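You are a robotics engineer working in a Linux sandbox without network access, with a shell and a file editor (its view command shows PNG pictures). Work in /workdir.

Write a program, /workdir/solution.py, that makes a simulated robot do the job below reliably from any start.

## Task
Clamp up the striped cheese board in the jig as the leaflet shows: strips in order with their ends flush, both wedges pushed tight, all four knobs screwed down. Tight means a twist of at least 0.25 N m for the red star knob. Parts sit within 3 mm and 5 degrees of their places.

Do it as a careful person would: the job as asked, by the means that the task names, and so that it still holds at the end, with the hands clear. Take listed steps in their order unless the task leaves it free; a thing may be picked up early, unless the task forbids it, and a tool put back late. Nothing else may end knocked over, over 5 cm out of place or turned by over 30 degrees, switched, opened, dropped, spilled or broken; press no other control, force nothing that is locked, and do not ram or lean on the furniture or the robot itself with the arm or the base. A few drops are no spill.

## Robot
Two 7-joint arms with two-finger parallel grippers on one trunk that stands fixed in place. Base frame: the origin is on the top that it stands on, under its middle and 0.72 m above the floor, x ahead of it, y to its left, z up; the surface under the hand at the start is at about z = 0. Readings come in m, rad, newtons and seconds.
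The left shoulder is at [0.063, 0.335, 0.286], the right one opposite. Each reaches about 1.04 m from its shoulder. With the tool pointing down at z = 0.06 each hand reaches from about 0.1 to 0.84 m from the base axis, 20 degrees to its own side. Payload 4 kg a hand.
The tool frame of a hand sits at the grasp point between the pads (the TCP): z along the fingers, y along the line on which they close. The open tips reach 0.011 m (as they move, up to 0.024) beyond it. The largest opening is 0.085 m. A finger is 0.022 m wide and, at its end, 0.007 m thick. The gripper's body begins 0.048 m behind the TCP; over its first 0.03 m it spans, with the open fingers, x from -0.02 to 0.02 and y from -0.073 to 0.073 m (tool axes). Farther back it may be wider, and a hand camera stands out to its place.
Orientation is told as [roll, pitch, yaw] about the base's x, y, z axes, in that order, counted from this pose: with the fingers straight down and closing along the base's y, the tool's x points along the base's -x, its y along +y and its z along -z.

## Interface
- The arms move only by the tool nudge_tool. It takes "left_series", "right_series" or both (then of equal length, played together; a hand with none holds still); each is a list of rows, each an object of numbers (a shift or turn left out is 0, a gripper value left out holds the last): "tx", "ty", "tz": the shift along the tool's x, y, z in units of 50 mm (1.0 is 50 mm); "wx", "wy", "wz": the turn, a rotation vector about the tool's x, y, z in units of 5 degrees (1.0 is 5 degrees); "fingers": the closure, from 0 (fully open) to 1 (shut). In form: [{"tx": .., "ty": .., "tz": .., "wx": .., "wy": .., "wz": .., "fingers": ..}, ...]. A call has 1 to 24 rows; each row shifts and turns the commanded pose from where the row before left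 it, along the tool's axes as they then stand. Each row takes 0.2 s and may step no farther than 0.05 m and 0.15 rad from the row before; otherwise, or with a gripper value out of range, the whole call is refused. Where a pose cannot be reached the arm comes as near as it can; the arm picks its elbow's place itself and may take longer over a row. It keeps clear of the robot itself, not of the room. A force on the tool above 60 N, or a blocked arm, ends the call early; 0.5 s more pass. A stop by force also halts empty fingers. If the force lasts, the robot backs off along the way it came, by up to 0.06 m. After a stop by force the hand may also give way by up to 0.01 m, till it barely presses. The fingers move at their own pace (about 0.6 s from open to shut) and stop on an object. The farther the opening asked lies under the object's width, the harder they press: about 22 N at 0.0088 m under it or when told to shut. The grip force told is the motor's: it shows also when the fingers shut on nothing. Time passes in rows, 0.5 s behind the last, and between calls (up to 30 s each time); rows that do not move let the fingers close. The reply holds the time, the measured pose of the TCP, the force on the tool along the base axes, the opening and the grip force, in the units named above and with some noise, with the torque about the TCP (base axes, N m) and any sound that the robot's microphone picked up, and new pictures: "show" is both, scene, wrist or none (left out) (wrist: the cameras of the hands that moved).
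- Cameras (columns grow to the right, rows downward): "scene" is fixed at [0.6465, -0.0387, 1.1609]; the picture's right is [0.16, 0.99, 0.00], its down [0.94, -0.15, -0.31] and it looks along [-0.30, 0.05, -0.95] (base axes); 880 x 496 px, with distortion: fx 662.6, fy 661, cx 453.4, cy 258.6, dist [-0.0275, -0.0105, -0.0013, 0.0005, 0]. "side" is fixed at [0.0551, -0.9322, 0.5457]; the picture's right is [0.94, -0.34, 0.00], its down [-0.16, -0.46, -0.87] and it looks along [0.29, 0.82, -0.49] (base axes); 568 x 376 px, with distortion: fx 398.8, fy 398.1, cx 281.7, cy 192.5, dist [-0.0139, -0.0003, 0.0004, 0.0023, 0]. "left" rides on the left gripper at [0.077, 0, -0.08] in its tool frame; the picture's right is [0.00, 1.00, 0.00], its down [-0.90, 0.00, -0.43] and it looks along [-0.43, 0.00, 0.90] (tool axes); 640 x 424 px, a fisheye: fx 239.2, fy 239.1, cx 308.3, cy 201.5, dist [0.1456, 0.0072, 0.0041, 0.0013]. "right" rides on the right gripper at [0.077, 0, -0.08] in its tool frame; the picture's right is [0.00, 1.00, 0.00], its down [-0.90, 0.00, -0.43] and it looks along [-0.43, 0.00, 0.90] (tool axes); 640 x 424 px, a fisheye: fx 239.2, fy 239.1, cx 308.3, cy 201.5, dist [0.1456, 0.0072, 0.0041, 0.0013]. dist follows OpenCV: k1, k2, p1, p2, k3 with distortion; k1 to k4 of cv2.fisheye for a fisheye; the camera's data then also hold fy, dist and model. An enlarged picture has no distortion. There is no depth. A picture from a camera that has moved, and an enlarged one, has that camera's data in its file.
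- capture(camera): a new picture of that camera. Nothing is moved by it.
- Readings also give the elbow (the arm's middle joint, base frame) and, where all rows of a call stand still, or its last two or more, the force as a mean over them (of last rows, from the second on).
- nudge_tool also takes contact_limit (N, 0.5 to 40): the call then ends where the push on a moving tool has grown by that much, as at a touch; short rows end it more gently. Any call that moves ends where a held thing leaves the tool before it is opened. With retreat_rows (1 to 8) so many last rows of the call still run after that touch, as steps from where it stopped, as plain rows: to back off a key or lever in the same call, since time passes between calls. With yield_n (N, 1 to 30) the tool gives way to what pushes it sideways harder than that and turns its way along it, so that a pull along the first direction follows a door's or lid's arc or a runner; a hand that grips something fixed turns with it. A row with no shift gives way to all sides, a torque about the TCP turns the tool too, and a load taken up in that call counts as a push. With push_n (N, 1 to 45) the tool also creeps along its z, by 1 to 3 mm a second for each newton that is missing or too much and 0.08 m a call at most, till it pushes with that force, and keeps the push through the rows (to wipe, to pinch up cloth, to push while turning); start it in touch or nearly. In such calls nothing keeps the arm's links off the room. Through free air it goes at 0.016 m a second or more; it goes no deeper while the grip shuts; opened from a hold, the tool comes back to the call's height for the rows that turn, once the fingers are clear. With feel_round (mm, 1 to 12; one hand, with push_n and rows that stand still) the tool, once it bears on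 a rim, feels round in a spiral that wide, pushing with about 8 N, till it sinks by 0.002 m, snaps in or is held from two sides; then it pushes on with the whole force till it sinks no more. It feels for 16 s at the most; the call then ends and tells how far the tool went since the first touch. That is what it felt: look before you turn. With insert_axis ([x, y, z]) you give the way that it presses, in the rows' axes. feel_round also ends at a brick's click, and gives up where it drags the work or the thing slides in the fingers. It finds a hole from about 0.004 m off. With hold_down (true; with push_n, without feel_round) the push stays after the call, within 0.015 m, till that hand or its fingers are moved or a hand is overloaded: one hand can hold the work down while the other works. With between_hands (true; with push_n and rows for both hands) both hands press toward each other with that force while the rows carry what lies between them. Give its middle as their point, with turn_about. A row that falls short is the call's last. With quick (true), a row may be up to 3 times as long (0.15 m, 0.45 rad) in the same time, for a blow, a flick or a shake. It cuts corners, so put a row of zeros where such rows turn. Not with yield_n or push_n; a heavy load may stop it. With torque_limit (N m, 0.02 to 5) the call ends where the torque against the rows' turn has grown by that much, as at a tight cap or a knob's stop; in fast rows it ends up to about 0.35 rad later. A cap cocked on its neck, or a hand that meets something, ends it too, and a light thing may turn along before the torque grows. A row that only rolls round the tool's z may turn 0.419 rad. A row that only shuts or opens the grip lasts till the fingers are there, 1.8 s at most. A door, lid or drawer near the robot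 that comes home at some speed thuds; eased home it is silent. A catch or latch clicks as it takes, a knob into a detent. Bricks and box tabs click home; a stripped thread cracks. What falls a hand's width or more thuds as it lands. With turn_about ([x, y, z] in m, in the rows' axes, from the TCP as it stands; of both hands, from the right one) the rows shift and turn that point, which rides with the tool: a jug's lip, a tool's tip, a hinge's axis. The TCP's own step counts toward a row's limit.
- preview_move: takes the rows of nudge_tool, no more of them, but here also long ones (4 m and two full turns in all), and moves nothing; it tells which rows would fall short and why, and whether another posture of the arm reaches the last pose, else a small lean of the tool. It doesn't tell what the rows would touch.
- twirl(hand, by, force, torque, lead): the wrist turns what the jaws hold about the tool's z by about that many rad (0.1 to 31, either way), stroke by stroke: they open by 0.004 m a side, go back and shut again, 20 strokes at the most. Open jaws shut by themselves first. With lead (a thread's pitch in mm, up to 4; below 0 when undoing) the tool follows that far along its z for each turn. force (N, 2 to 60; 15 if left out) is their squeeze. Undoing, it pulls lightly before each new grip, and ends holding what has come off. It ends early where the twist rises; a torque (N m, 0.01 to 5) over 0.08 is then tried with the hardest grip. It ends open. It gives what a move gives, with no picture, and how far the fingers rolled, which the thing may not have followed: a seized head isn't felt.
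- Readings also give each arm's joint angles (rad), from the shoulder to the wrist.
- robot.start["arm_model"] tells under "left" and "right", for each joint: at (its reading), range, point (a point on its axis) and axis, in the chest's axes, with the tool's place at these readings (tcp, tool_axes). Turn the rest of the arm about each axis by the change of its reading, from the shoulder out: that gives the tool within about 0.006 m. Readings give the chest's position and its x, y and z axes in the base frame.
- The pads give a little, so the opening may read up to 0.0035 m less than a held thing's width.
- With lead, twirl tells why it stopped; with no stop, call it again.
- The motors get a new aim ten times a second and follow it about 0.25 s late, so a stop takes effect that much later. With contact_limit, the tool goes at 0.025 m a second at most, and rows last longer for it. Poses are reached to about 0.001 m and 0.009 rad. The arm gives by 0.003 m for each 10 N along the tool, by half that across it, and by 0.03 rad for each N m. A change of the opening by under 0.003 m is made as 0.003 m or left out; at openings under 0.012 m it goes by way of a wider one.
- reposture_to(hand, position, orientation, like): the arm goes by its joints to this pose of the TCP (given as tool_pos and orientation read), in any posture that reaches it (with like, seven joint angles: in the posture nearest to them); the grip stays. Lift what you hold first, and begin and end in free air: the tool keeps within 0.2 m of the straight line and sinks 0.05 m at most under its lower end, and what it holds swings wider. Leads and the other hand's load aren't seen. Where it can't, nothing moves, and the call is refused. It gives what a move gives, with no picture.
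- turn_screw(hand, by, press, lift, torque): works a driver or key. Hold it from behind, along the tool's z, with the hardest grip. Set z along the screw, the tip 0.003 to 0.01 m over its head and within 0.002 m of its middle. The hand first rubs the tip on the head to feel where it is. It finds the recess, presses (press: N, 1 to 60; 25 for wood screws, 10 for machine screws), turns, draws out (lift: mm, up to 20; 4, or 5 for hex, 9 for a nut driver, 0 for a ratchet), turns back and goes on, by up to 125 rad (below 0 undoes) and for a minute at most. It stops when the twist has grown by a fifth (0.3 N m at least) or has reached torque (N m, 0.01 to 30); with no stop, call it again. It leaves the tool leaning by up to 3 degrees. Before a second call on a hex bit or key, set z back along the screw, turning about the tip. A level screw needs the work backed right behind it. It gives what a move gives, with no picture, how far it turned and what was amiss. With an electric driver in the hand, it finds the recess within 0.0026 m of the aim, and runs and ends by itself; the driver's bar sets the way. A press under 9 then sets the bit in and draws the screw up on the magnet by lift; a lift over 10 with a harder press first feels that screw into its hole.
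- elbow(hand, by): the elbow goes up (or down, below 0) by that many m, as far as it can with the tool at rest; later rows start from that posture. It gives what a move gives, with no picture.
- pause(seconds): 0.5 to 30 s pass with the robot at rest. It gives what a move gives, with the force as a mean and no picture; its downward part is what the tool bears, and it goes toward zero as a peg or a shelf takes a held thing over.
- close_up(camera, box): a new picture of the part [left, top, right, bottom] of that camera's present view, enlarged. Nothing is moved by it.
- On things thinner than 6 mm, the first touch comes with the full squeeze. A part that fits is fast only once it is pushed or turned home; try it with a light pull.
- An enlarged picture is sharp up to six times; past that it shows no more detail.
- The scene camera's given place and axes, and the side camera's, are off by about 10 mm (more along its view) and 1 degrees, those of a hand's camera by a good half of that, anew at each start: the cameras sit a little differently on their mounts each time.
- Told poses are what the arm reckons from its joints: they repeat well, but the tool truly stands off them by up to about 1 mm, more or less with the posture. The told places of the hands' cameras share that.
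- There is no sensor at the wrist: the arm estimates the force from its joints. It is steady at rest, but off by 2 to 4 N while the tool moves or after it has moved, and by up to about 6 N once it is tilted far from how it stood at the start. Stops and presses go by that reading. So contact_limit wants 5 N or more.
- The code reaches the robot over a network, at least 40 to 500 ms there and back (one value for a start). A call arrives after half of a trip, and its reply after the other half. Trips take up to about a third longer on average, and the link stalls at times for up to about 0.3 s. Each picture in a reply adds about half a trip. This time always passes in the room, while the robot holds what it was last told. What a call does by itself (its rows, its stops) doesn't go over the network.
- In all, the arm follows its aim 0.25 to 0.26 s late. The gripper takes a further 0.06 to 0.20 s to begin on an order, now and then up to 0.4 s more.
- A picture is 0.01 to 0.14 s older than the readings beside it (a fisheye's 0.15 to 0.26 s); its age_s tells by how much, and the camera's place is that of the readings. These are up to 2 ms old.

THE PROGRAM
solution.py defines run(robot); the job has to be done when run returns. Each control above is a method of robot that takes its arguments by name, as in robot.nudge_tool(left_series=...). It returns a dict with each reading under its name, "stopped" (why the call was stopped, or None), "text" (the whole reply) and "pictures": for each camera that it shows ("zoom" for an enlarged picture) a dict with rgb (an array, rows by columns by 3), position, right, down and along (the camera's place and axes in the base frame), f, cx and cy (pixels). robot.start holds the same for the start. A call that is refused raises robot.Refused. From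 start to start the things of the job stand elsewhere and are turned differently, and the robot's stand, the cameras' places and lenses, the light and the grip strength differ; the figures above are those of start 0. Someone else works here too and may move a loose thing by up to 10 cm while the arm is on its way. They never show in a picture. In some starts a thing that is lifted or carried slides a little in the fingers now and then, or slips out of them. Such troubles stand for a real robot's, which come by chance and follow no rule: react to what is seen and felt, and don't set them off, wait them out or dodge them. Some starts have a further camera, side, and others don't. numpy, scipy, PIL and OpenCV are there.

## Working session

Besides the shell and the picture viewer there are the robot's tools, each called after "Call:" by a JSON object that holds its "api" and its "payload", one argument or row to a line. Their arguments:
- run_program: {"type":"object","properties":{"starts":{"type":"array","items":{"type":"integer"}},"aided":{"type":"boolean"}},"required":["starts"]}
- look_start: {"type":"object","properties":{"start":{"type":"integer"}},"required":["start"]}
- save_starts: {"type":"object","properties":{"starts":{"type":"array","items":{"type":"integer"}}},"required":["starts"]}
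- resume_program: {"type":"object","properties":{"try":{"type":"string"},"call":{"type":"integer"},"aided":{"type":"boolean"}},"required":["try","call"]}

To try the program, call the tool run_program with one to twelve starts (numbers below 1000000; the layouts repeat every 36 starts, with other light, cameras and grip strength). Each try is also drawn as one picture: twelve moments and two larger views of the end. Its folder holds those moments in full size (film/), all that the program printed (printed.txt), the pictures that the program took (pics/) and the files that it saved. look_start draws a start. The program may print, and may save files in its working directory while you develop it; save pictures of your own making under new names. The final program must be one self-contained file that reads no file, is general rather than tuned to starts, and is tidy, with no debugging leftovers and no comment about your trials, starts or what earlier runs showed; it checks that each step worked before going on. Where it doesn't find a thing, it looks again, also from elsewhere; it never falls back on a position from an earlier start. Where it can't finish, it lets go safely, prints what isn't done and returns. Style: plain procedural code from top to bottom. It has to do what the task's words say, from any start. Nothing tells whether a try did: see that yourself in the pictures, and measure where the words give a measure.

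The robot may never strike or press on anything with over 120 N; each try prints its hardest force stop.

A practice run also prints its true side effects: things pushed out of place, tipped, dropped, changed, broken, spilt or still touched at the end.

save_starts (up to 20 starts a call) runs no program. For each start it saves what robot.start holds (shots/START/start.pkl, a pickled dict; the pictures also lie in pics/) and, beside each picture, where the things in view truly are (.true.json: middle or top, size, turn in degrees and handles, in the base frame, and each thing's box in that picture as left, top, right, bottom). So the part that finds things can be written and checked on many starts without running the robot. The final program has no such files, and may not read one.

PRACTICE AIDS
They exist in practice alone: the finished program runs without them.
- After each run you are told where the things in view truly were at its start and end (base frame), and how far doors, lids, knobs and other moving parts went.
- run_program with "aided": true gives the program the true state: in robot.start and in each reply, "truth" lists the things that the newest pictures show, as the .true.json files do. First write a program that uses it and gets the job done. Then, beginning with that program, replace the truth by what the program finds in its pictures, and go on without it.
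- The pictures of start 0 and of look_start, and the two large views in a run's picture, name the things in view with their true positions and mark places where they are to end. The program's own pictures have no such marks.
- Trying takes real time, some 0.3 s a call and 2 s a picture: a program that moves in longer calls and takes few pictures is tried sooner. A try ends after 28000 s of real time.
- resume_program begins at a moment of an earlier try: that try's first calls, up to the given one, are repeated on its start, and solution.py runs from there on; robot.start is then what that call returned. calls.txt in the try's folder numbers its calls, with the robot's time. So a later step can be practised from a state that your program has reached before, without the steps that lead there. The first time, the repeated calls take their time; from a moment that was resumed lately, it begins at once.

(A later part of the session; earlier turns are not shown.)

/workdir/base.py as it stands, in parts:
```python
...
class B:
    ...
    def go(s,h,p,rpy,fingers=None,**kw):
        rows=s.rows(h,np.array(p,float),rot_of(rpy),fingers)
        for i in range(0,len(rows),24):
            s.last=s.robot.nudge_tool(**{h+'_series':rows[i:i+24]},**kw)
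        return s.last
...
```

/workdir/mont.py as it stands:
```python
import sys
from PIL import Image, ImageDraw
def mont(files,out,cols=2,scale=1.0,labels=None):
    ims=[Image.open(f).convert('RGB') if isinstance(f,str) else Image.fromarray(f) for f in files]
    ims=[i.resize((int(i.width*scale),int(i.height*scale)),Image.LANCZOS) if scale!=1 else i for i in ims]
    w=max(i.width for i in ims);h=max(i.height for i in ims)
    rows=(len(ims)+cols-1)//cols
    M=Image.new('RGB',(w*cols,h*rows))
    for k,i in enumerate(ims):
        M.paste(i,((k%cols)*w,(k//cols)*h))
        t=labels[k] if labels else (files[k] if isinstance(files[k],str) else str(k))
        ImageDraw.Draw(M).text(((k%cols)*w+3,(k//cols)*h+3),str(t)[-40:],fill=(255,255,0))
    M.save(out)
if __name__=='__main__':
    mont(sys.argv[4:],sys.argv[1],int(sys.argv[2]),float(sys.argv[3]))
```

View /workdir/v/a.png

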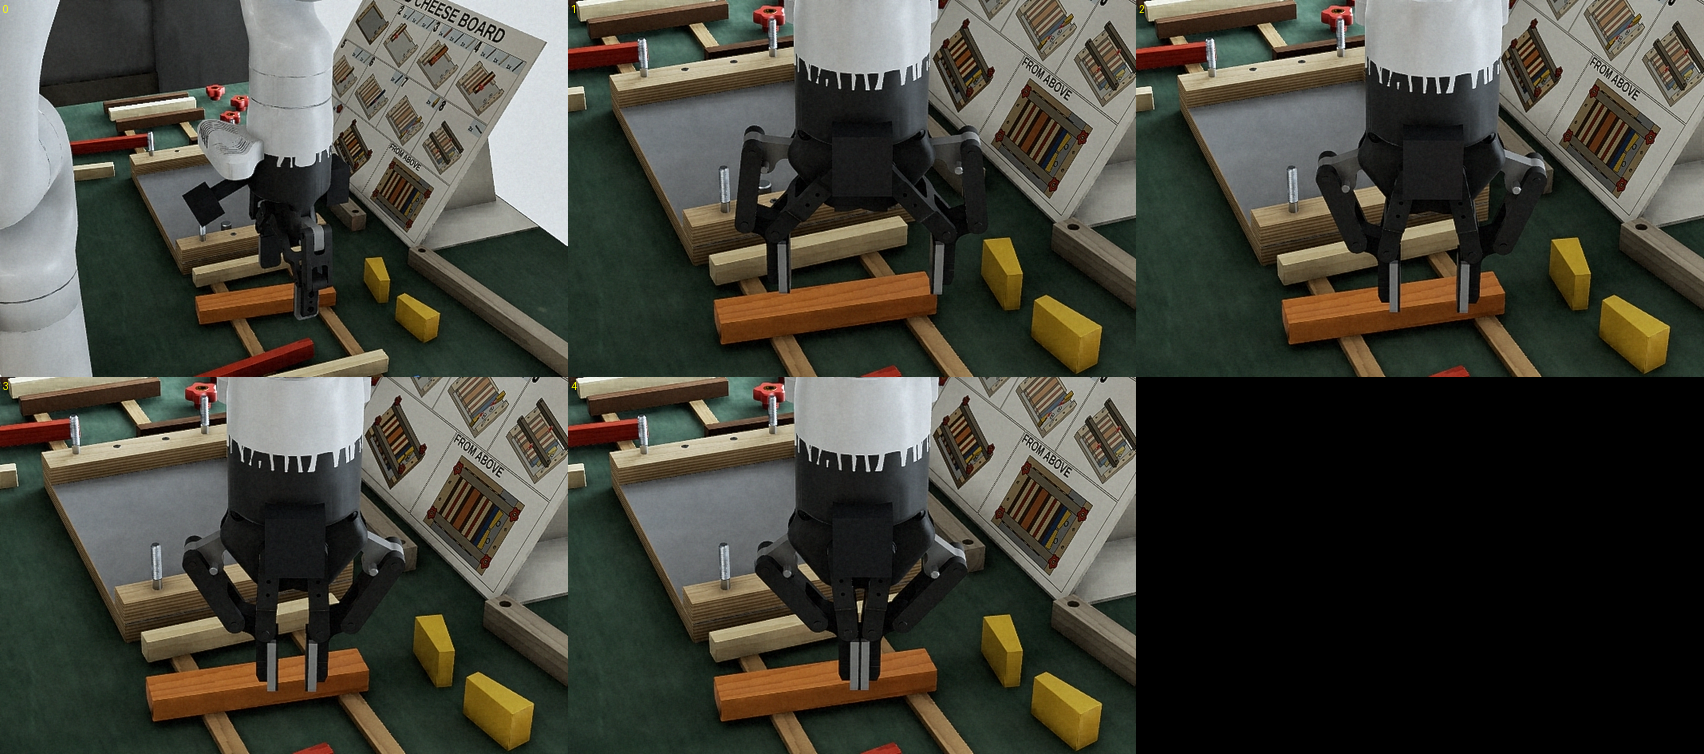

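View /workdir/v/b.png

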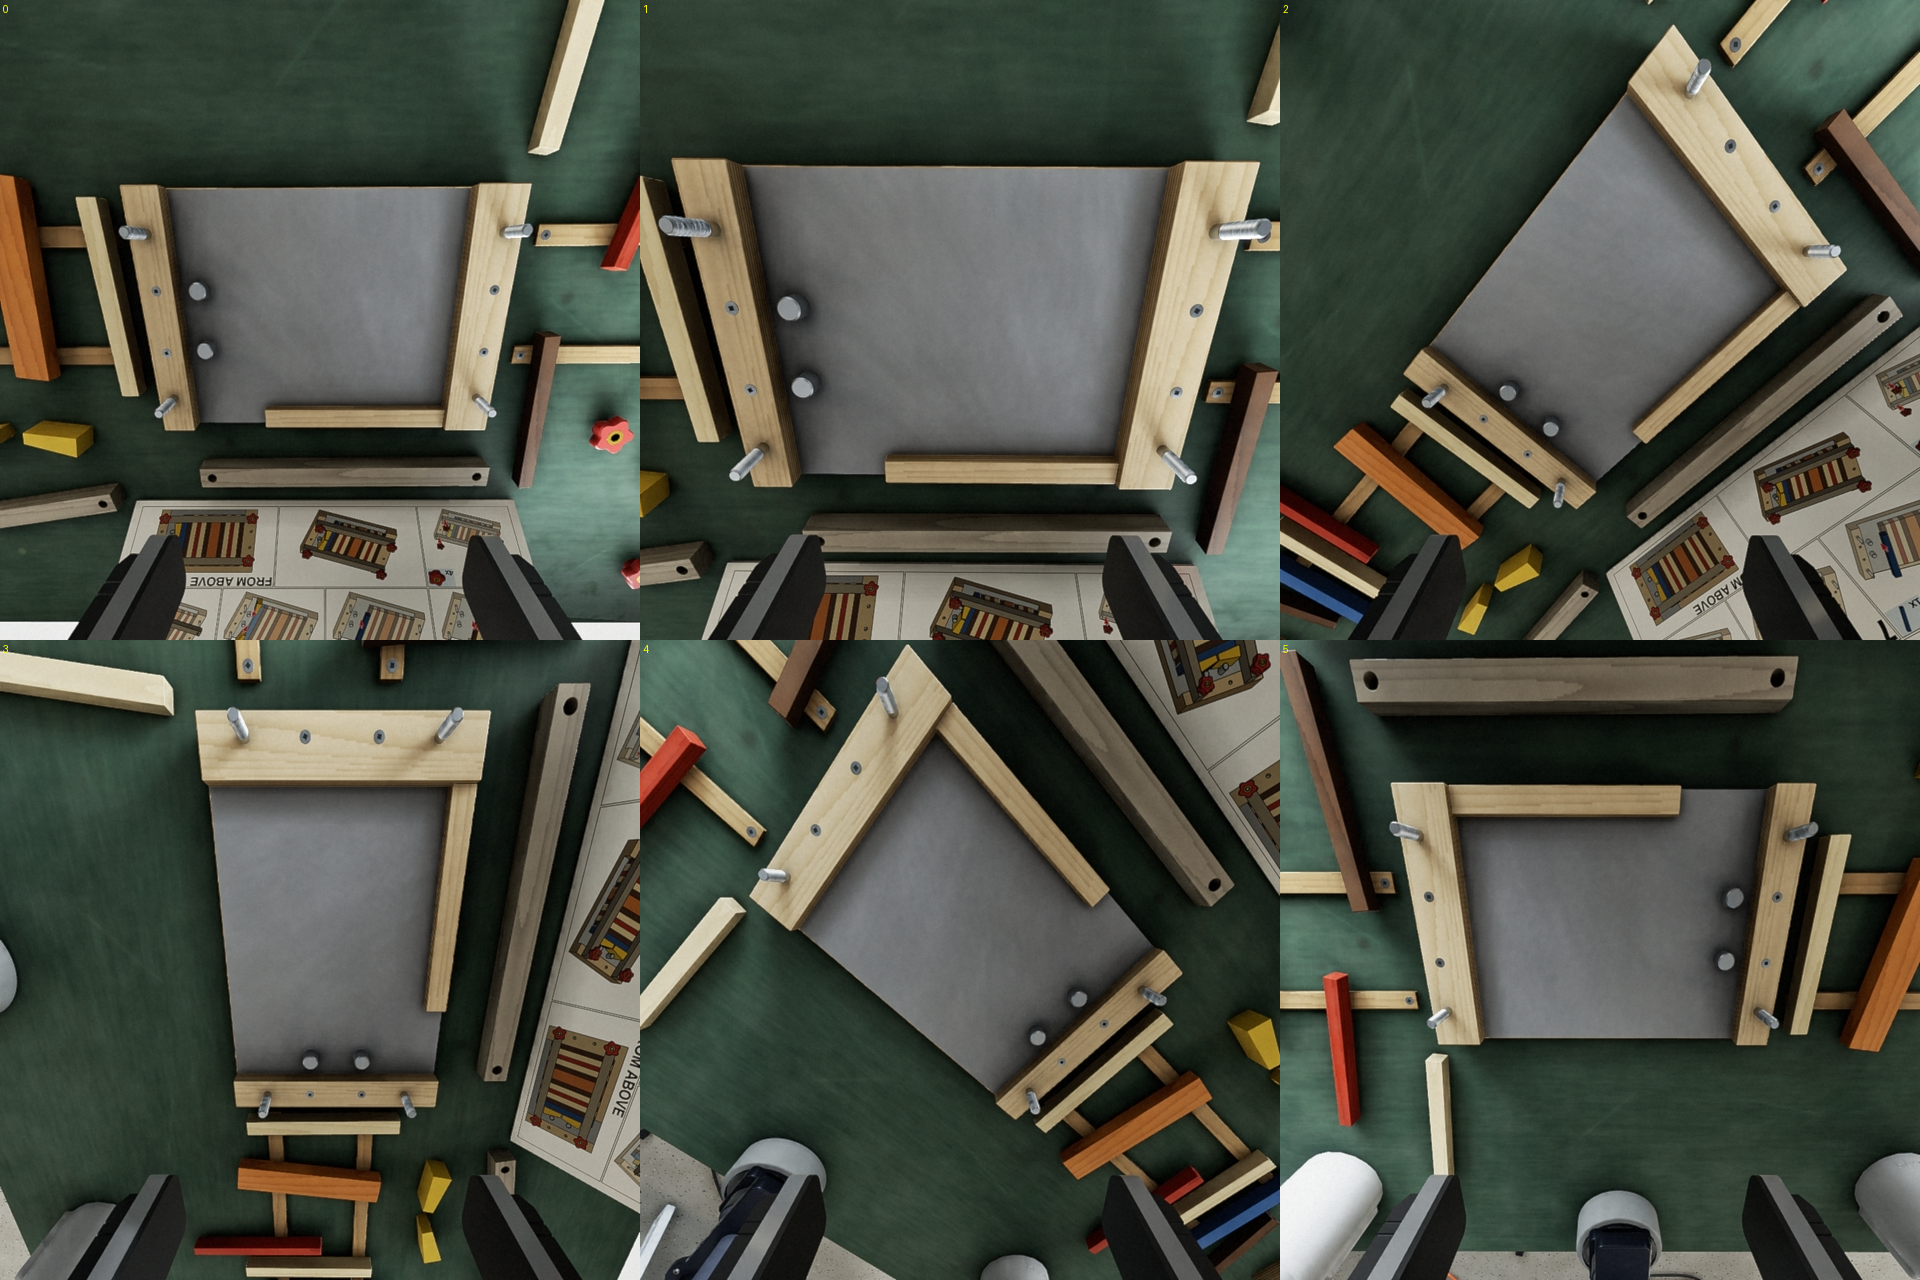

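```bash
cd /workdir; cat > ba.py <<'E'
import pickle,numpy as np,cv2,itertools
from scipy.spatial.transform import Rotation as Rot
from scipy.optimize import least_squares
def cam(pic,e=np.zeros(6)):
    A=np.c_[pic['right'],pic['down'],pic['along']]; u,_,v=np.linalg.svd(A);A=u@v
    return pic['position']+A@e[:3], A@Rot.from_rotvec(e[3:]).as_matrix()
def proj(pic,e,P):
    c,A=cam(pic,e); d=(np.asarray(P)-c)@A
    return np.stack([pic['cx']+pic['f']*d[...,0]/d[...,2],pic['cy']+pic['f']*d[...,1]/d[...,2]],-1)
def ray(pic,e,uv):
    c,A=cam(pic,e); uv=np.asarray(uv,float)
    d=np.stack([(uv[...,0]-pic['cx'])/pic['f'],(uv[...,1]-pic['cy'])/pic['f'],np.ones(uv.shape[:-1])],-1)@A.T
    return c,d/np.linalg.norm(d,axis=-1,keepdims=True)
def ortho(pic,e,z,x0,x1,y0,y1,res):
    X,Y=np.meshgrid(np.arange(x1,x0,-res),np.arange(y1,y0,-res),indexing='ij')
    uv=proj(pic,e,np.stack([X,Y,np.full_like(X,z)],-1)).astype(np.float32)
    return cv2.remap(pic['rgb'],uv[...,0],uv[...,1],cv2.INTER_CUBIC)
def calib(pics,win):
    sift=cv2.SIFT_create(contrastThreshold=0.015); F=[]; res=0.0007;e=np.zeros(6)
    for p in pics:
        o=ortho(p,e,0.02,*win,res); k,d=sift.detectAndCompute(cv2.cvtColor(o,cv2.COLOR_RGB2GRAY),None)
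        pt=np.array([q.pt for q in k]); W=np.c_[win[1]-pt[:,1]*res,win[3]-pt[:,0]*res,np.full(len(pt),0.02)]
        F.append((W,proj(p,e,W),d))
    M=[]
    for i,j in itertools.combinations(range(len(pics)),2):
        m=cv2.BFMatcher().knnMatch(F[i][2],F[j][2],k=2)
        m=[a for a,b in m if a.distance<0.7*b.distance and np.linalg.norm(F[i][0][a.queryIdx]-F[j][0][a.trainIdx])<0.04]
        if len(m)>5:M.append((i,j,F[i][1][[a.queryIdx for a in m]],F[j][1][[a.trainIdx for a in m]]))
    def f(e):
        r=[]
        for i,j,a,b in M:
            c1,d1=ray(pics[i],e,a);c2,d2=ray(pics[j],e,b);n=np.cross(d1,d2);n/=np.linalg.norm(n,axis=1,keepdims=True)
            r.append(n@(c2-c1)*1000)
        return np.r_[np.concatenate(r),e[:3]*10]
    for sc in (2,0.5,0.15):
        s=least_squares(f,e,loss='cauchy',f_scale=sc,x_scale=0.001);e=s.x
    print(len(s.fun),np.median(abs(s.fun)),e*1000, np.sqrt(np.diag(np.linalg.inv(s.jac.T@s.jac)))*150)
    return e
def tri(pics,e,obs):
    A=np.zeros((3,3));b=np.zeros(3)
    for i,uv in obs.items():
        c,d=ray(pics[i],e,uv);Q=np.eye(3)-np.outer(d,d);A+=Q;b+=Q@c
    P=np.linalg.solve(A,b);return P,[np.round(proj(pics[i],e,P)-uv,1) for i,uv in obs.items()]
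if __name__=='__main__':
    D=pickle.load(open('runs/005_start0/d1.pkl','rb'));pics=[d['pic'] for d in D[5:]]
    e=calib(pics,(0.1,0.7,-0.4,0.4));np.save('e0.npy',e)
    np.set_printoptions(precision=4,suppress=True)
    pts={'screwR1':{0:(156,291),1:(92,308),3:(310,454),5:(486,323)},'screwL1':{0:(494,290),1:(557,310),3:(305,97),5:(160,323)},
     'screwR2':{0:(166,352),1:(111,389),3:(361,454),5:(497,257)},'screwL2':{0:(484,352),1:(536,391),3:(379,97),5:(148,257)},
     'peg1':{0:(197,291),1:(149,308),3:(310,422),5:(445,321)},'peg2':{0:(205,351),1:(162,387),3:(362,421),5:(455,257)},
     'fenceNear':{0:(531,184),1:(620,162),3:(196,71),5:(159,404)},'fenceFar':{0:(485,430),1:(530,489),3:(490,71),5:(112,143)},
     'railNear':{0:(120,185),1:(32,158),3:(235,467),5:(487,405)},'railFar':{0:(164,430),1:(112,486),3:(437,467),5:(535,143)},
     'stopEnd':{0:(265,428),1:(246,482),3:(446,371),5:(401,146)}}
    for k,o in pts.items(): print(k,*tri(pics,e,o))
    from mont import mont
    mont([ortho(pics[i],e,0.037,0.21,0.55,-0.17,0.21,0.0004) for i in (0,1,3,5)],'v/a.png',2)
E
python3 ba.py
```

```text
4218 0.22821695191271466 [  2.29360999  -4.13329082  -6.80221952  -2.65756699 -32.64028958
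  63.55077583] [0.15929924 0.57938358 1.21527862 0.08892663 1.58606881 3.34384768]
screwR1 [ 0.3123 -0.1135  0.0392] [array([-0.1,  0. ]), array([-0.9, -0. ]), array([-0.4,  0. ]), array([-0.7, -0.6])]
screwL1 [0.3312 0.1556 0.0418] [array([-0.1, -0.3]), array([-0.4,  0.8]), array([-0.6,  0. ]), array([-0.3, -0.2])]
screwR2 [ 0.3617 -0.1176  0.0377] [array([0.3, 0.2]), array([-0.9, -0.3]), array([-0.2, -0.1]), array([-0.3, -0.3])]
screwL2 [0.3807 0.1531 0.0397] [array([-0.4, -0.4]), array([0.3, 0.9]), array([-0.6, -0.9]), array([ 0.4, -0.4])]
peg1 [ 0.3151 -0.0815  0.0352] [array([0.3, 0. ]), array([-0.1,  0.2]), array([-0.2, -0.3]), array([ 0.5, -0. ])]
peg2 [ 0.3639 -0.0856  0.0336] [array([-0.3, -0.1]), array([ 0.4, -0.1]), array([-0.2,  0.7]), array([-0.9, -0.4])]
fenceNear [0.2612 0.1739 0.0416] [array([-0.4,  0.1]), array([-0.2,  0.5]), array([-0.7,  0.1]), array([-0.5, -0.2])]
fenceFar [0.4539 0.1609 0.0396] [array([-0.9, -0.6]), array([0.3, 0.3]), array([-0.1,  0.1]), array([-1.1, -0.5])]
railNear [ 0.2388 -0.1219  0.0391] [array([-0.9, -0.6]), array([-2.4, -0.6]), array([ 0.5, -0.7]), array([-1. , -0.2])]
railFar [ 0.4341 -0.137   0.0376] [array([0.5, 0.4]), array([1. , 0.6]), array([-2. , -0.2]), array([ 2. , -1.6])]
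stopEnd [ 0.4397 -0.0426  0.0327] [array([ 0.7, -0.9]), array([-0.5,  0.7]), array([-0.5,  0.5]), array([-0.1, -1.3])]
```

```bash
cd /workdir; cat base.py > solution.py; cat >> solution.py <<'E'
import pickle,time,os
def run(robot):
    b=B(robot); D=[]; t0=time.time()
    def snap(cam,box,tag):
        b.last=robot.pause(seconds=0.5)
        r=robot.close_up(camera=cam,box=[int(v) for v in box]); 
        D.append(dict(tag=tag,cam=cam,pic=r['pictures']['zoom'],read={k:v for k,v in b.last.items() if k not in('pictures','truth')},keys=list(r.keys())))
    b.go('left',[0.35,0.55,0.35],[0,0,-0.3])
    for x,y,h,yaw in [(0.375,0.02,0.3,0),(0.375,-0.12,0.3,0),(0.375,0.16,0.3,0),(0.30,0.02,0.22,0),(0.42,0.02,0.22,0),(0.335,-0.02,0.25,-1.57),(0.25,0.08,0.25,-1.57),(0.42,-0.1,0.25,-1.57),(0.3,0.02,0.3,-3.14),(0.3,-0.12,0.25,-3.14),(0.3,0.14,0.25,-3.14)]:
        b.go('right',[x,y,h],[0,0,yaw])
        snap('right',[308-150,0,308+150,300],'jig')
    for x,y,h,yaw in [(0.36,-0.25,0.10,-3.14),(0.46,-0.28,0.10,-1.57),(0.52,-0.28,0.10,0),(0.52,-0.20,0.10,0),(0.37,-0.08,0.12,0),(0.37,0.12,0.12,0),(0.36,0.0,0.10,-1.57)]:
        b.go('right',[x,y,max(h,0.13)],[0,0,yaw])
        snap('right',[308-110,30,308+110,250],'near')
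    b.go('right',[0.3,-0.3,0.3],[0,0,0])
    for x,y,h,yaw in [(0.5,0.36,0.1,-0.3),(0.46,0.3,0.1,-1.57),(0.42,0.36,0.1,-3.14),(0.40,0.36,0.06,-3.14)]:
        b.go('left',[x,y,h],[0,0,yaw])
        snap('left',[308-110,30,308+110,250],'knob')
    pickle.dump(D,open('d2.pkl','wb'))
E

```

```text
(no output)
```

Call:
{"api": "run_program", "payload": {
  "starts": [0]
}}

```text
start 0: the program ran to its end; ended at 80 s after 68 calls; force stops 0; side effects: none; picture: runs/006_start0/film.png
truly, at the start (base frame, m): walnut strip middle [0.343, 0.345, 0.016], turned -90.0 degrees; maple strip middle [0.336, -0.162, 0.016], turned -89.0 degrees; padauk strip middle [0.231, 0.276, 0.013], turned -102.0 degrees; maple strip middle [0.318, -0.379, 0.016], turned -91.0 degrees; walnut strip middle [0.339, 0.436, 0.016], turned -91.0 degrees; cherry strip middle [0.32, -0.238, 0.016], turned -97.0 degrees; walnut strip middle [0.441, 0.225, 0.013], turned 95.0 degrees; maple strip middle [0.342, 0.4, 0.016], turned -90.0 degrees; padauk strip middle [0.254, -0.343, 0.014], turned -86.0 degrees; maple strip middle [0.147, 0.195, 0.01], turned -97.0 degrees; walnut strip middle [0.28, -0.489, 0.01], turned 104.0 degrees; pressure bar middle [0.333, -0.43, 0.015], turned -90.0 degrees; yellow wedge middle [0.465, -0.327, 0.016], turned 14.0 degrees; clamping caul middle [0.505, 0.04, 0.012], turned -90.0 degrees; yellow wedge middle [0.462, -0.246, 0.016], turned 168.0 degrees; clamping caul middle [0.56, -0.351, 0.012], turned -80.0 degrees
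truly, at the end (base frame, m): walnut strip middle [0.343, 0.345, 0.016], turned -90.0 degrees; maple strip middle [0.336, -0.162, 0.016], turned -89.0 degrees; padauk strip middle [0.231, 0.276, 0.013], turned -102.0 degrees; maple strip middle [0.318, -0.379, 0.016], turned -91.0 degrees; walnut strip middle [0.339, 0.436, 0.016], turned -91.0 degrees; cherry strip middle [0.32, -0.238, 0.016], turned -97.0 degrees; walnut strip middle [0.441, 0.225, 0.013], turned 95.0 degrees; maple strip middle [0.342, 0.4, 0.016], turned -90.0 degrees; padauk strip middle [0.254, -0.343, 0.014], turned -86.0 degrees; maple strip middle [0.147, 0.195, 0.01], turned -97.0 degrees; walnut strip middle [0.28, -0.489, 0.01], turned 104.0 degrees; pressure bar middle [0.333, -0.43, 0.015], turned -90.0 degrees; yellow wedge middle [0.465, -0.327, 0.016], turned 14.0 degrees; clamping caul middle [0.505, 0.04, 0.012], turned -90.0 degrees; yellow wedge middle [0.462, -0.246, 0.016], turned 168.0 degrees; clamping caul middle [0.56, -0.351, 0.012], turned -80.0 degrees
```

```bash
cd /workdir; cat > t.py <<'E'
from ba import *
from mont import mont
D=pickle.load(open('runs/006_start0/d2.pkl','rb'));pics=[d['pic'] for d in D[:11]]
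e=calib(pics,(0.1,0.7,-0.4,0.4));np.save('e0.npy',e)
mont([d['pic']['rgb'] for d in D[11:20]],'v/a.png',3)
E
python3 t.py
```

```text
4363 0.2563077285421437 [-0.79275072 -7.9666749   0.66685028 -2.94049411 -1.89917175 -0.60576902] [0.02825242 1.64030171 3.42059148 0.09855066 0.07468594 0.05333565]
```

View /workdir/v/a.png

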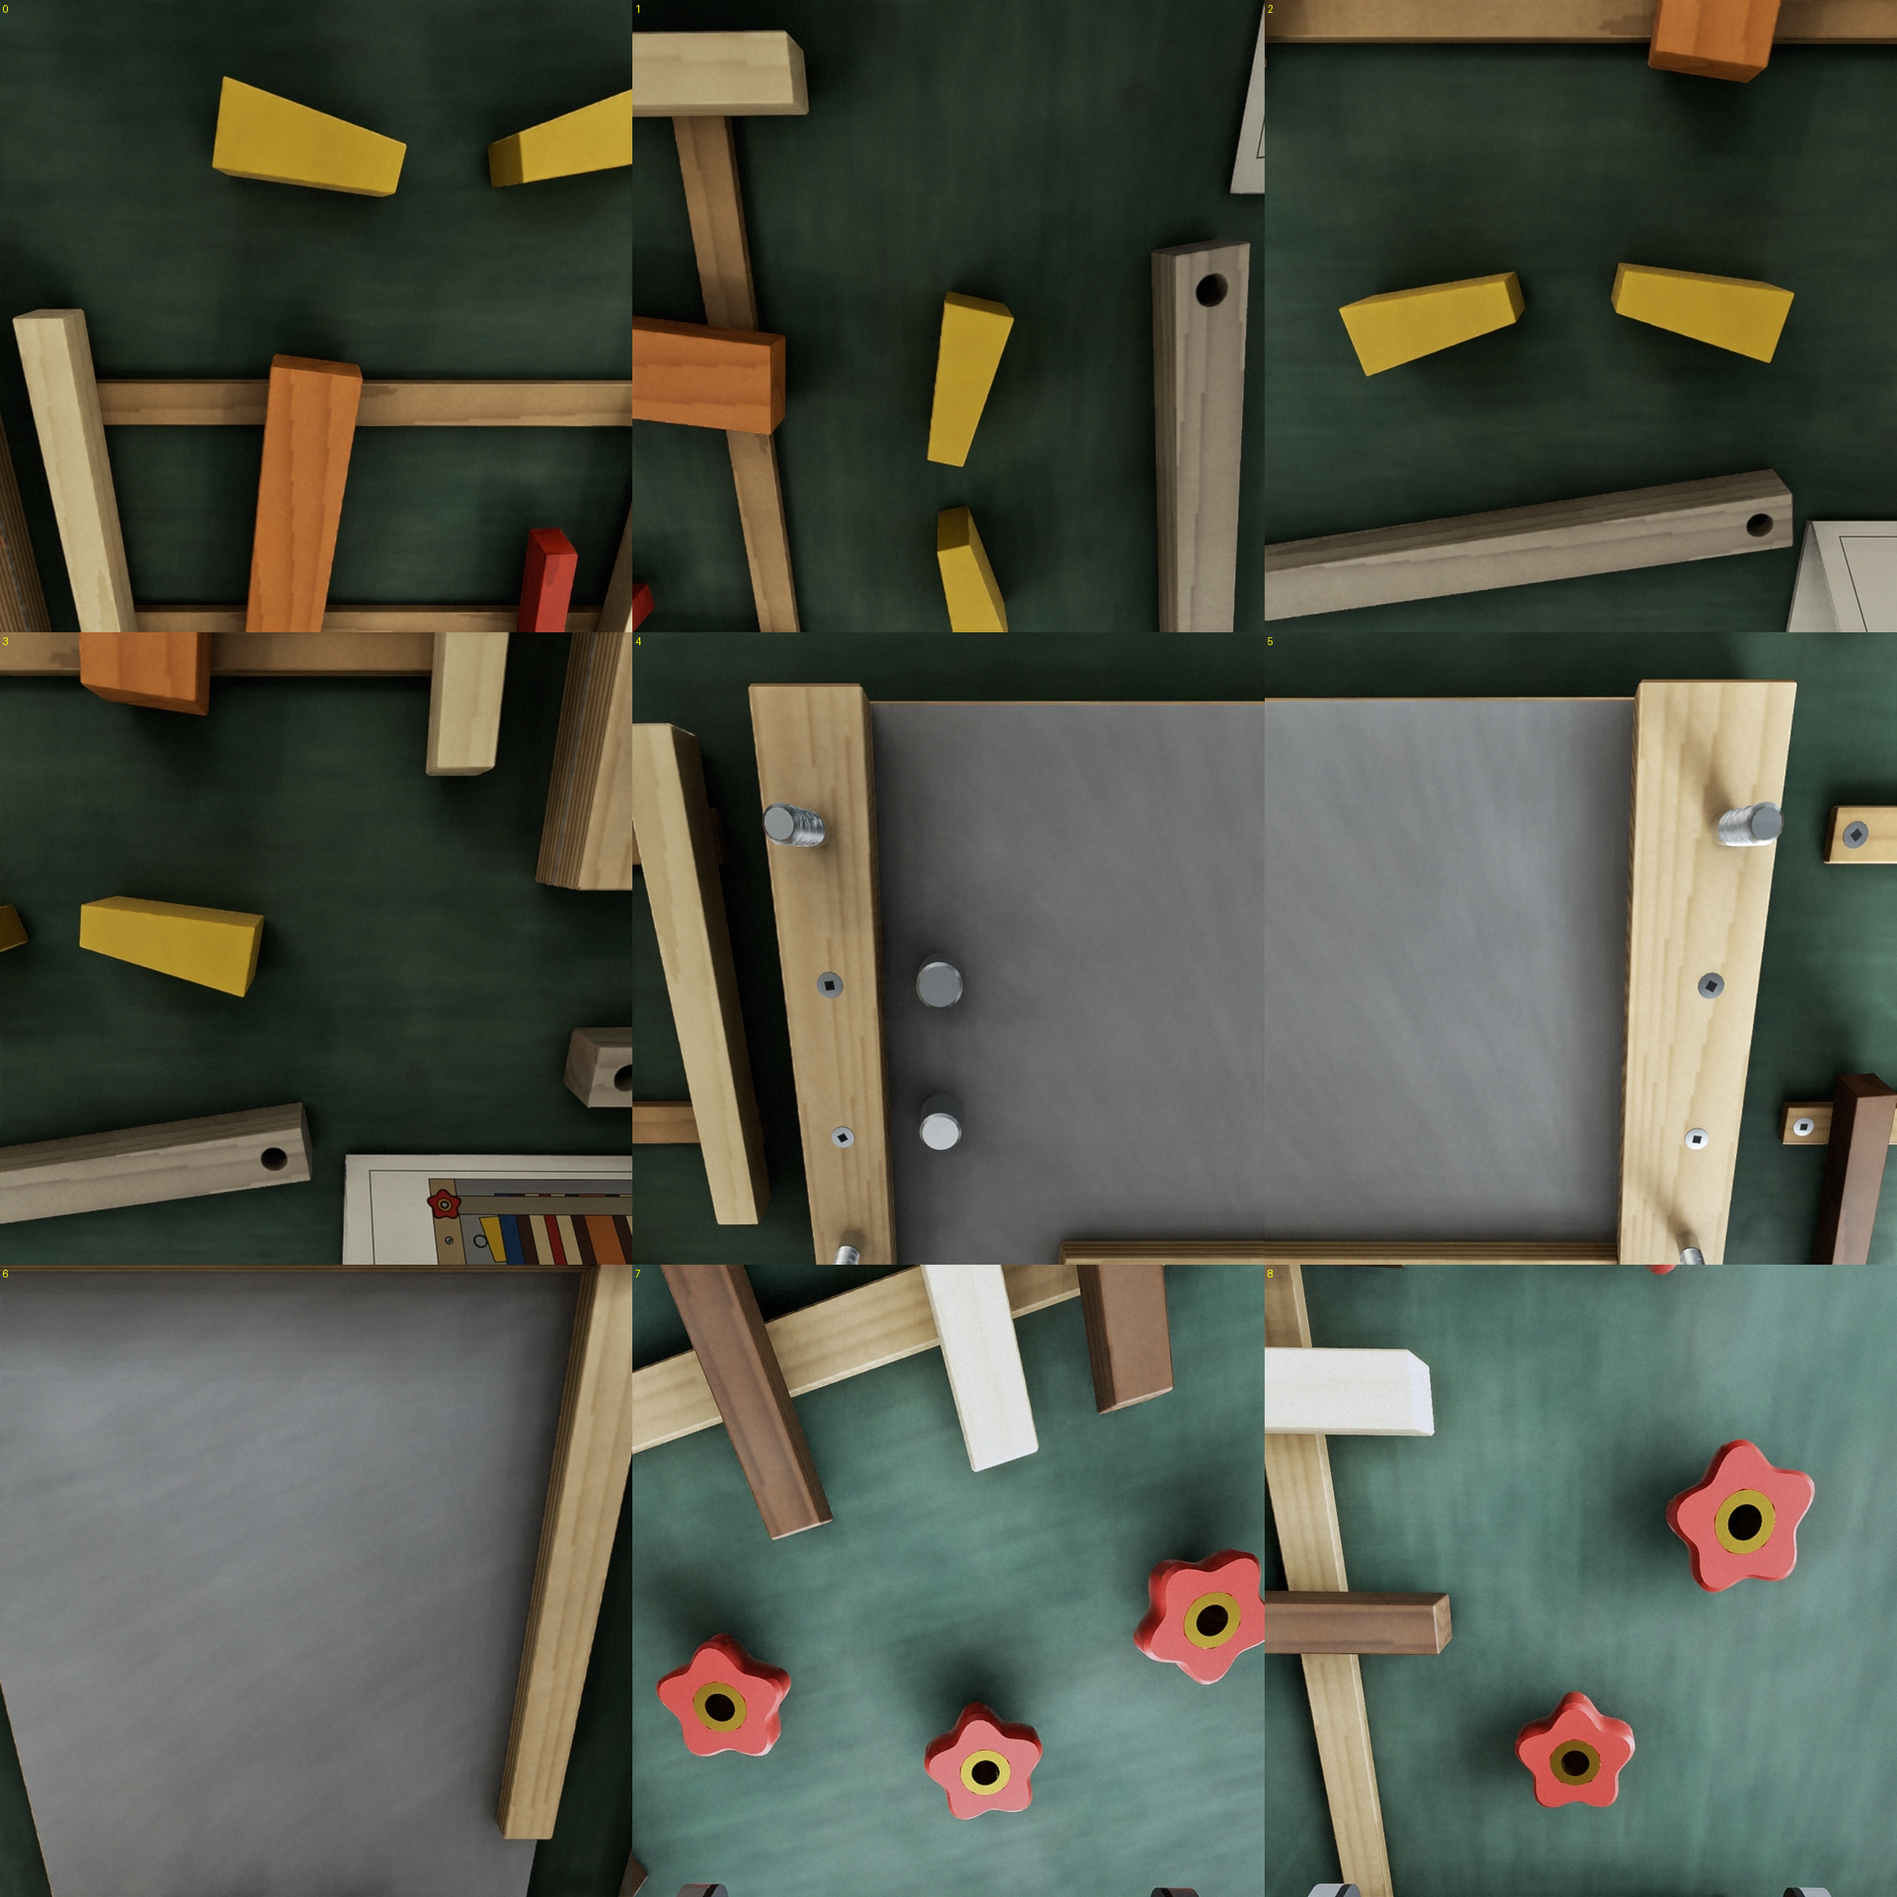

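```bash
cd /workdir; cat > t.py <<'E'
from ba import *
from mont import mont
from scipy import ndimage as ni
D=pickle.load(open('runs/006_start0/d2.pkl','rb'));pics=[d['pic'] for d in D[:18]]
e=np.load('e0.npy')
np.set_printoptions(precision=4,suppress=True,linewidth=150)
# plane sweep: height of patches by correlation between views
def height(ids,x0,x1,y0,y1,zs,e):
    S=[]
    for z in zs:
        os=[ortho(pics[i],e,z,x0,x1,y0,y1,0.0003).mean(2) for i in ids]
        os=[o-ni.gaussian_filter(o,6) for o in os]; os=[ni.gaussian_filter(o,1) for o in os];os=[o/o.std() for o in os]
        S.append(np.mean([np.mean(a*b) for a,b in itertools.combinations(os,2)]))
    return zs[np.argmax(S)],max(S)
zs=np.arange(-0.008,0.05,0.0002)
ids=[0,1,2,3,5,8,9,10]
print('mat',height([0,1,2,3,8,9,10],0.15,0.225,-0.05,0.1,zs,e))
print('leaf screw L',height([0,2,3,5,8,10],0.31,0.38,0.142,0.165,zs,e))
print('screw R',height([0,1,3,5,8,9],0.31,0.38,-0.124,-0.108,zs,e))
print('rail screw',height([0,2,3,6],0.29,0.305,0.19,0.205,zs,e))
print('floor',height([0,1,2,3,5,8],0.27,0.40,-0.03,0.1,zs,e))
mont([ortho(pics[i],e,0.037,0.21,0.55,-0.17,0.21,0.0004) for i in (0,3,5,8)],'v/a.png',2)
E
python3 t.py
```

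```text
mat (np.float64(-0.007400000000000001), np.float64(0.36420731822335406))
leaf screw L (np.float64(0.02959999999999994), np.float64(0.7895132944396538))
screw R (np.float64(0.029999999999999936), np.float64(0.8302083767476826))
rail screw (np.float64(-0.005000000000000005), np.float64(0.5650821288090249))
floor (np.float64(0.01079999999999997), np.float64(0.061754190807889006))
```

View /workdir/v/a.png

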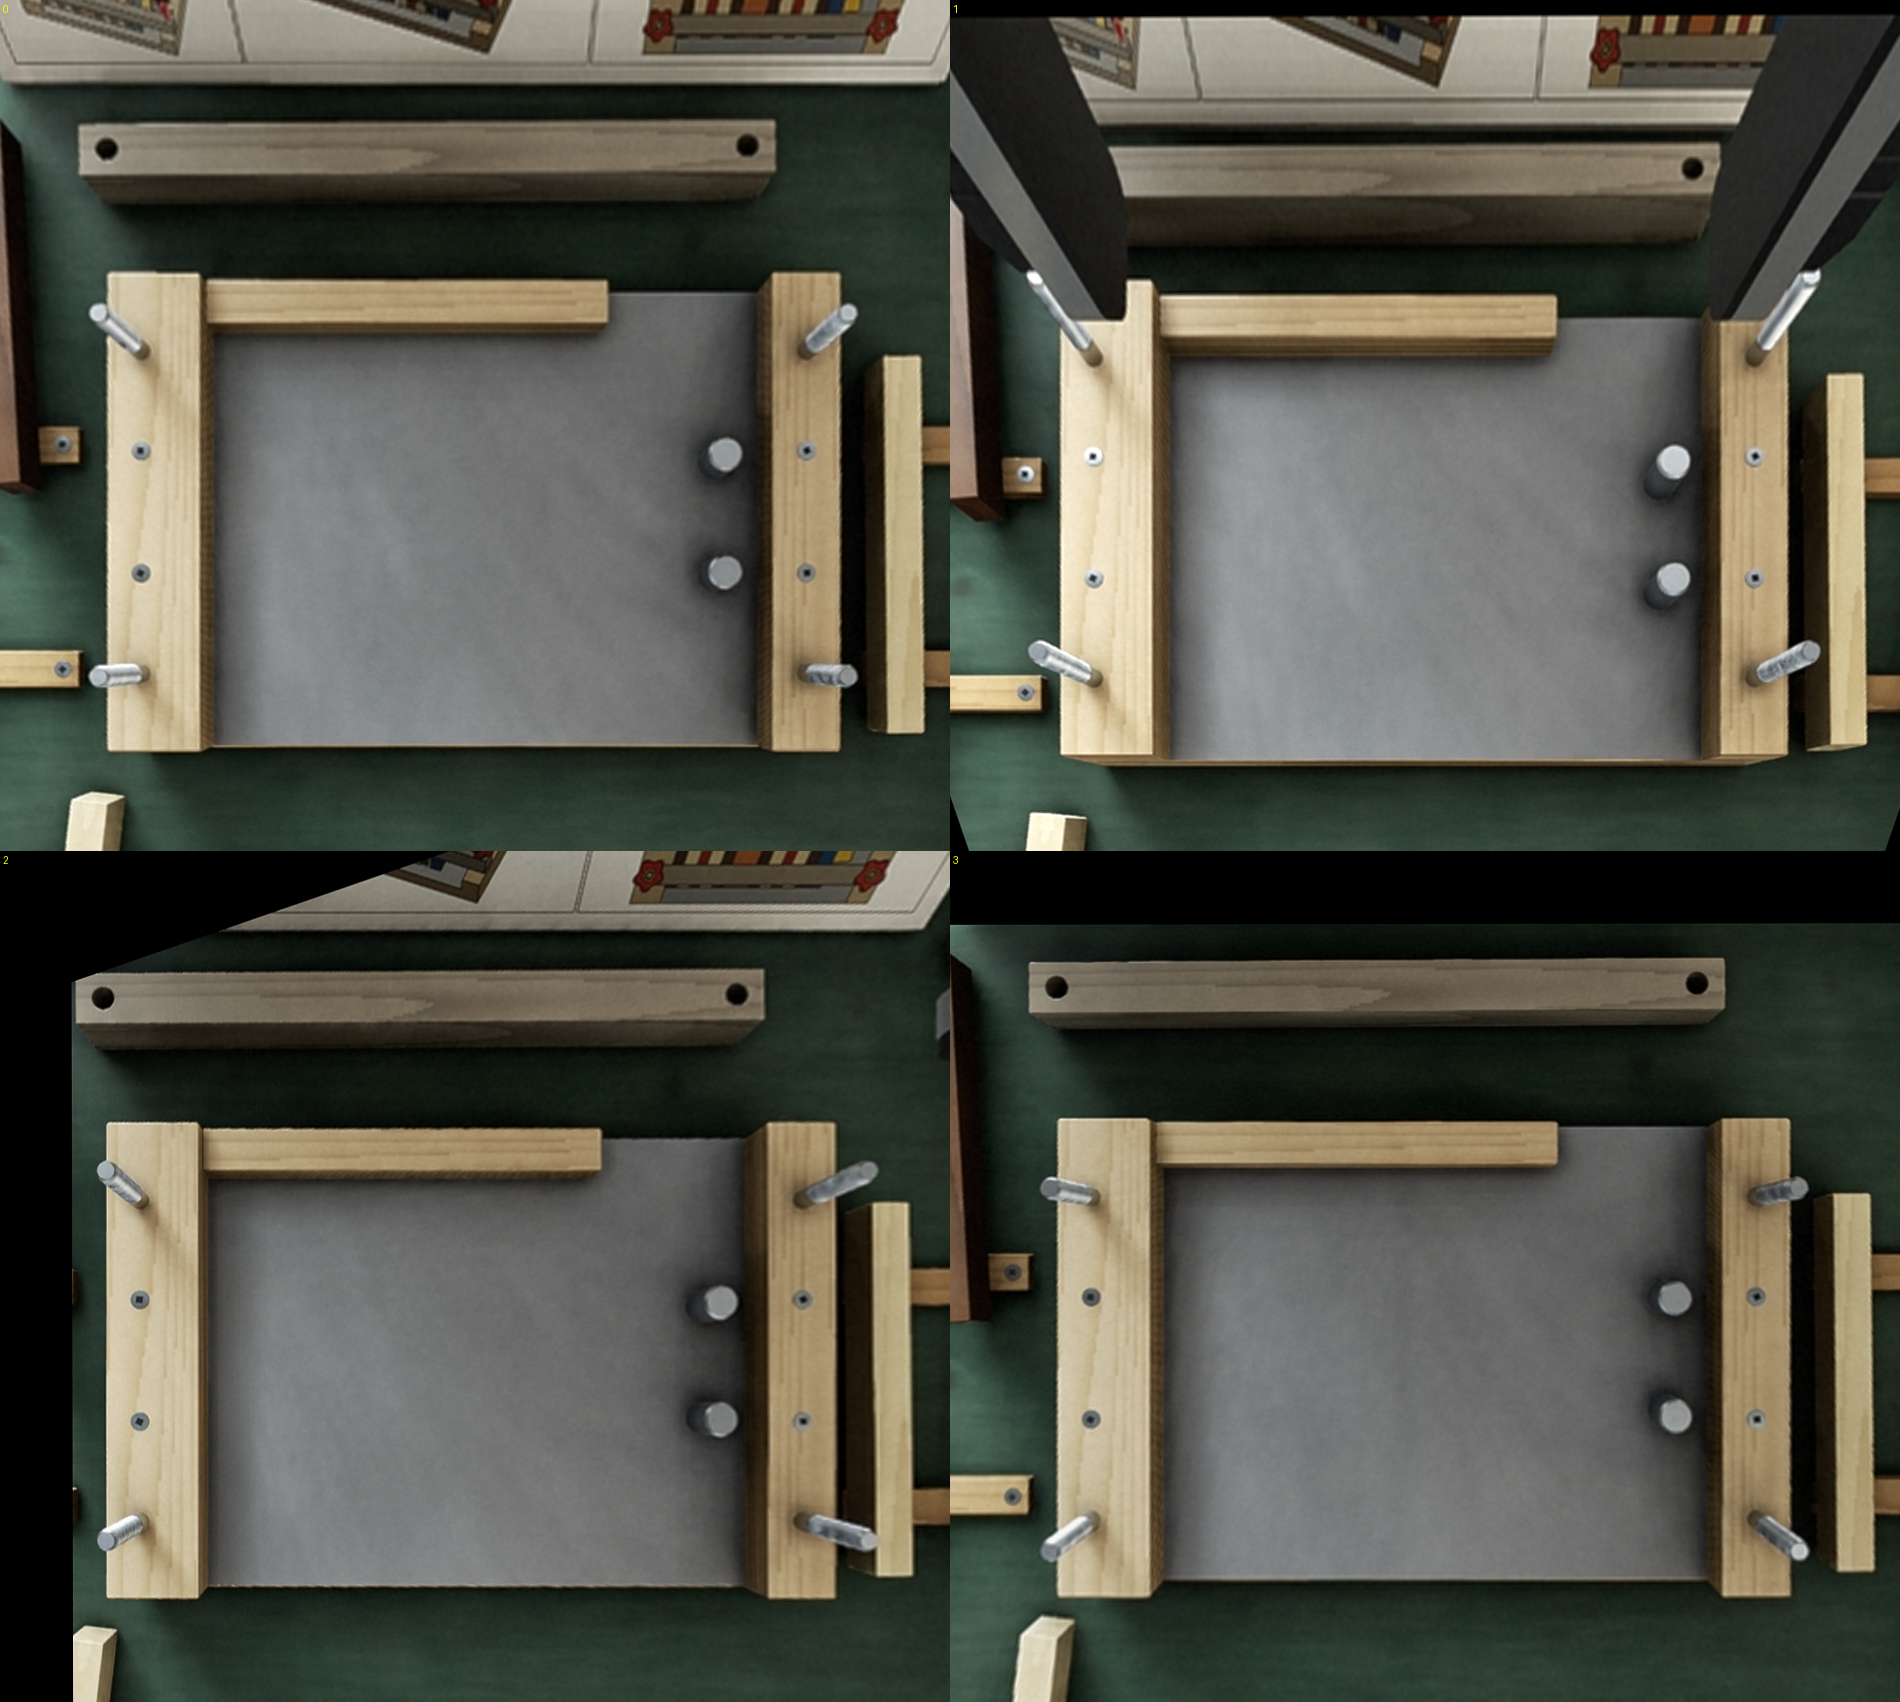

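```bash
cd /workdir; cat > t.py <<'E'
from ba import *
from mont import mont
from scipy import ndimage as ni
D=pickle.load(open('runs/006_start0/d2.pkl','rb'));pics=[d['pic'] for d in D[:18]]
e=np.load('e0.npy');e[1]+=0.43*0.0074;e[2]-=0.903*0.0074;np.save('e1.npy',e)
np.set_printoptions(precision=2,suppress=True,linewidth=150)
pts={'screwR_near':{15:(200,357)},'screwR_far':{15:(213,511)},'screwL_near':{16:(451,357)},'screwL_far':{16:(437,513)}}
def onz(i,uv,z):
    c,d=ray(pics[i],e,uv);return (c+d*(z-c[2])/d[2])*1000
for k,o in pts.items():
    for i,uv in o.items():print(k,onz(i,uv,0.037))
print('rail corners',onz(15,(118,54),0.037),onz(15,(231,54),0.037),'fence',onz(16,(381,50),.037),onz(16,(538,50),.037))
for z in(0.033,0.034,0.035,0.036):print(z,onz(15,(311,357),z),onz(15,(312,505),z))
mont([ortho(pics[i],e,z,0.22,0.47,-0.16,0.20,0.0004) for i,z in ((0,0.037),(8,0.037),(0,0.018),(8,0.018),(0,0.072),(8,0.072))],'v/a.png',2)
E
python3 t.py
```

```text
screwR_near [ 322.06 -115.16   37.  ]
screwR_far [ 372.17 -115.2    37.  ]
screwL_near [321.69 156.71  37.  ]
screwL_far [372.15 156.91  37.  ]
rail corners [ 249.69 -128.7    37.  ] [ 249.68 -101.45   37.  ] fence [249.43 133.28  37.  ] [249.46 170.5   37.  ]
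0.033 [322.88 -82.7   33.  ] [371.91 -82.71  33.  ]
0.034 [322.68 -82.69  34.  ] [371.43 -82.69  34.  ]
0.035 [322.48 -82.68  35.  ] [370.96 -82.68  35.  ]
0.036 [322.28 -82.66  36.  ] [370.49 -82.67  36.  ]
```

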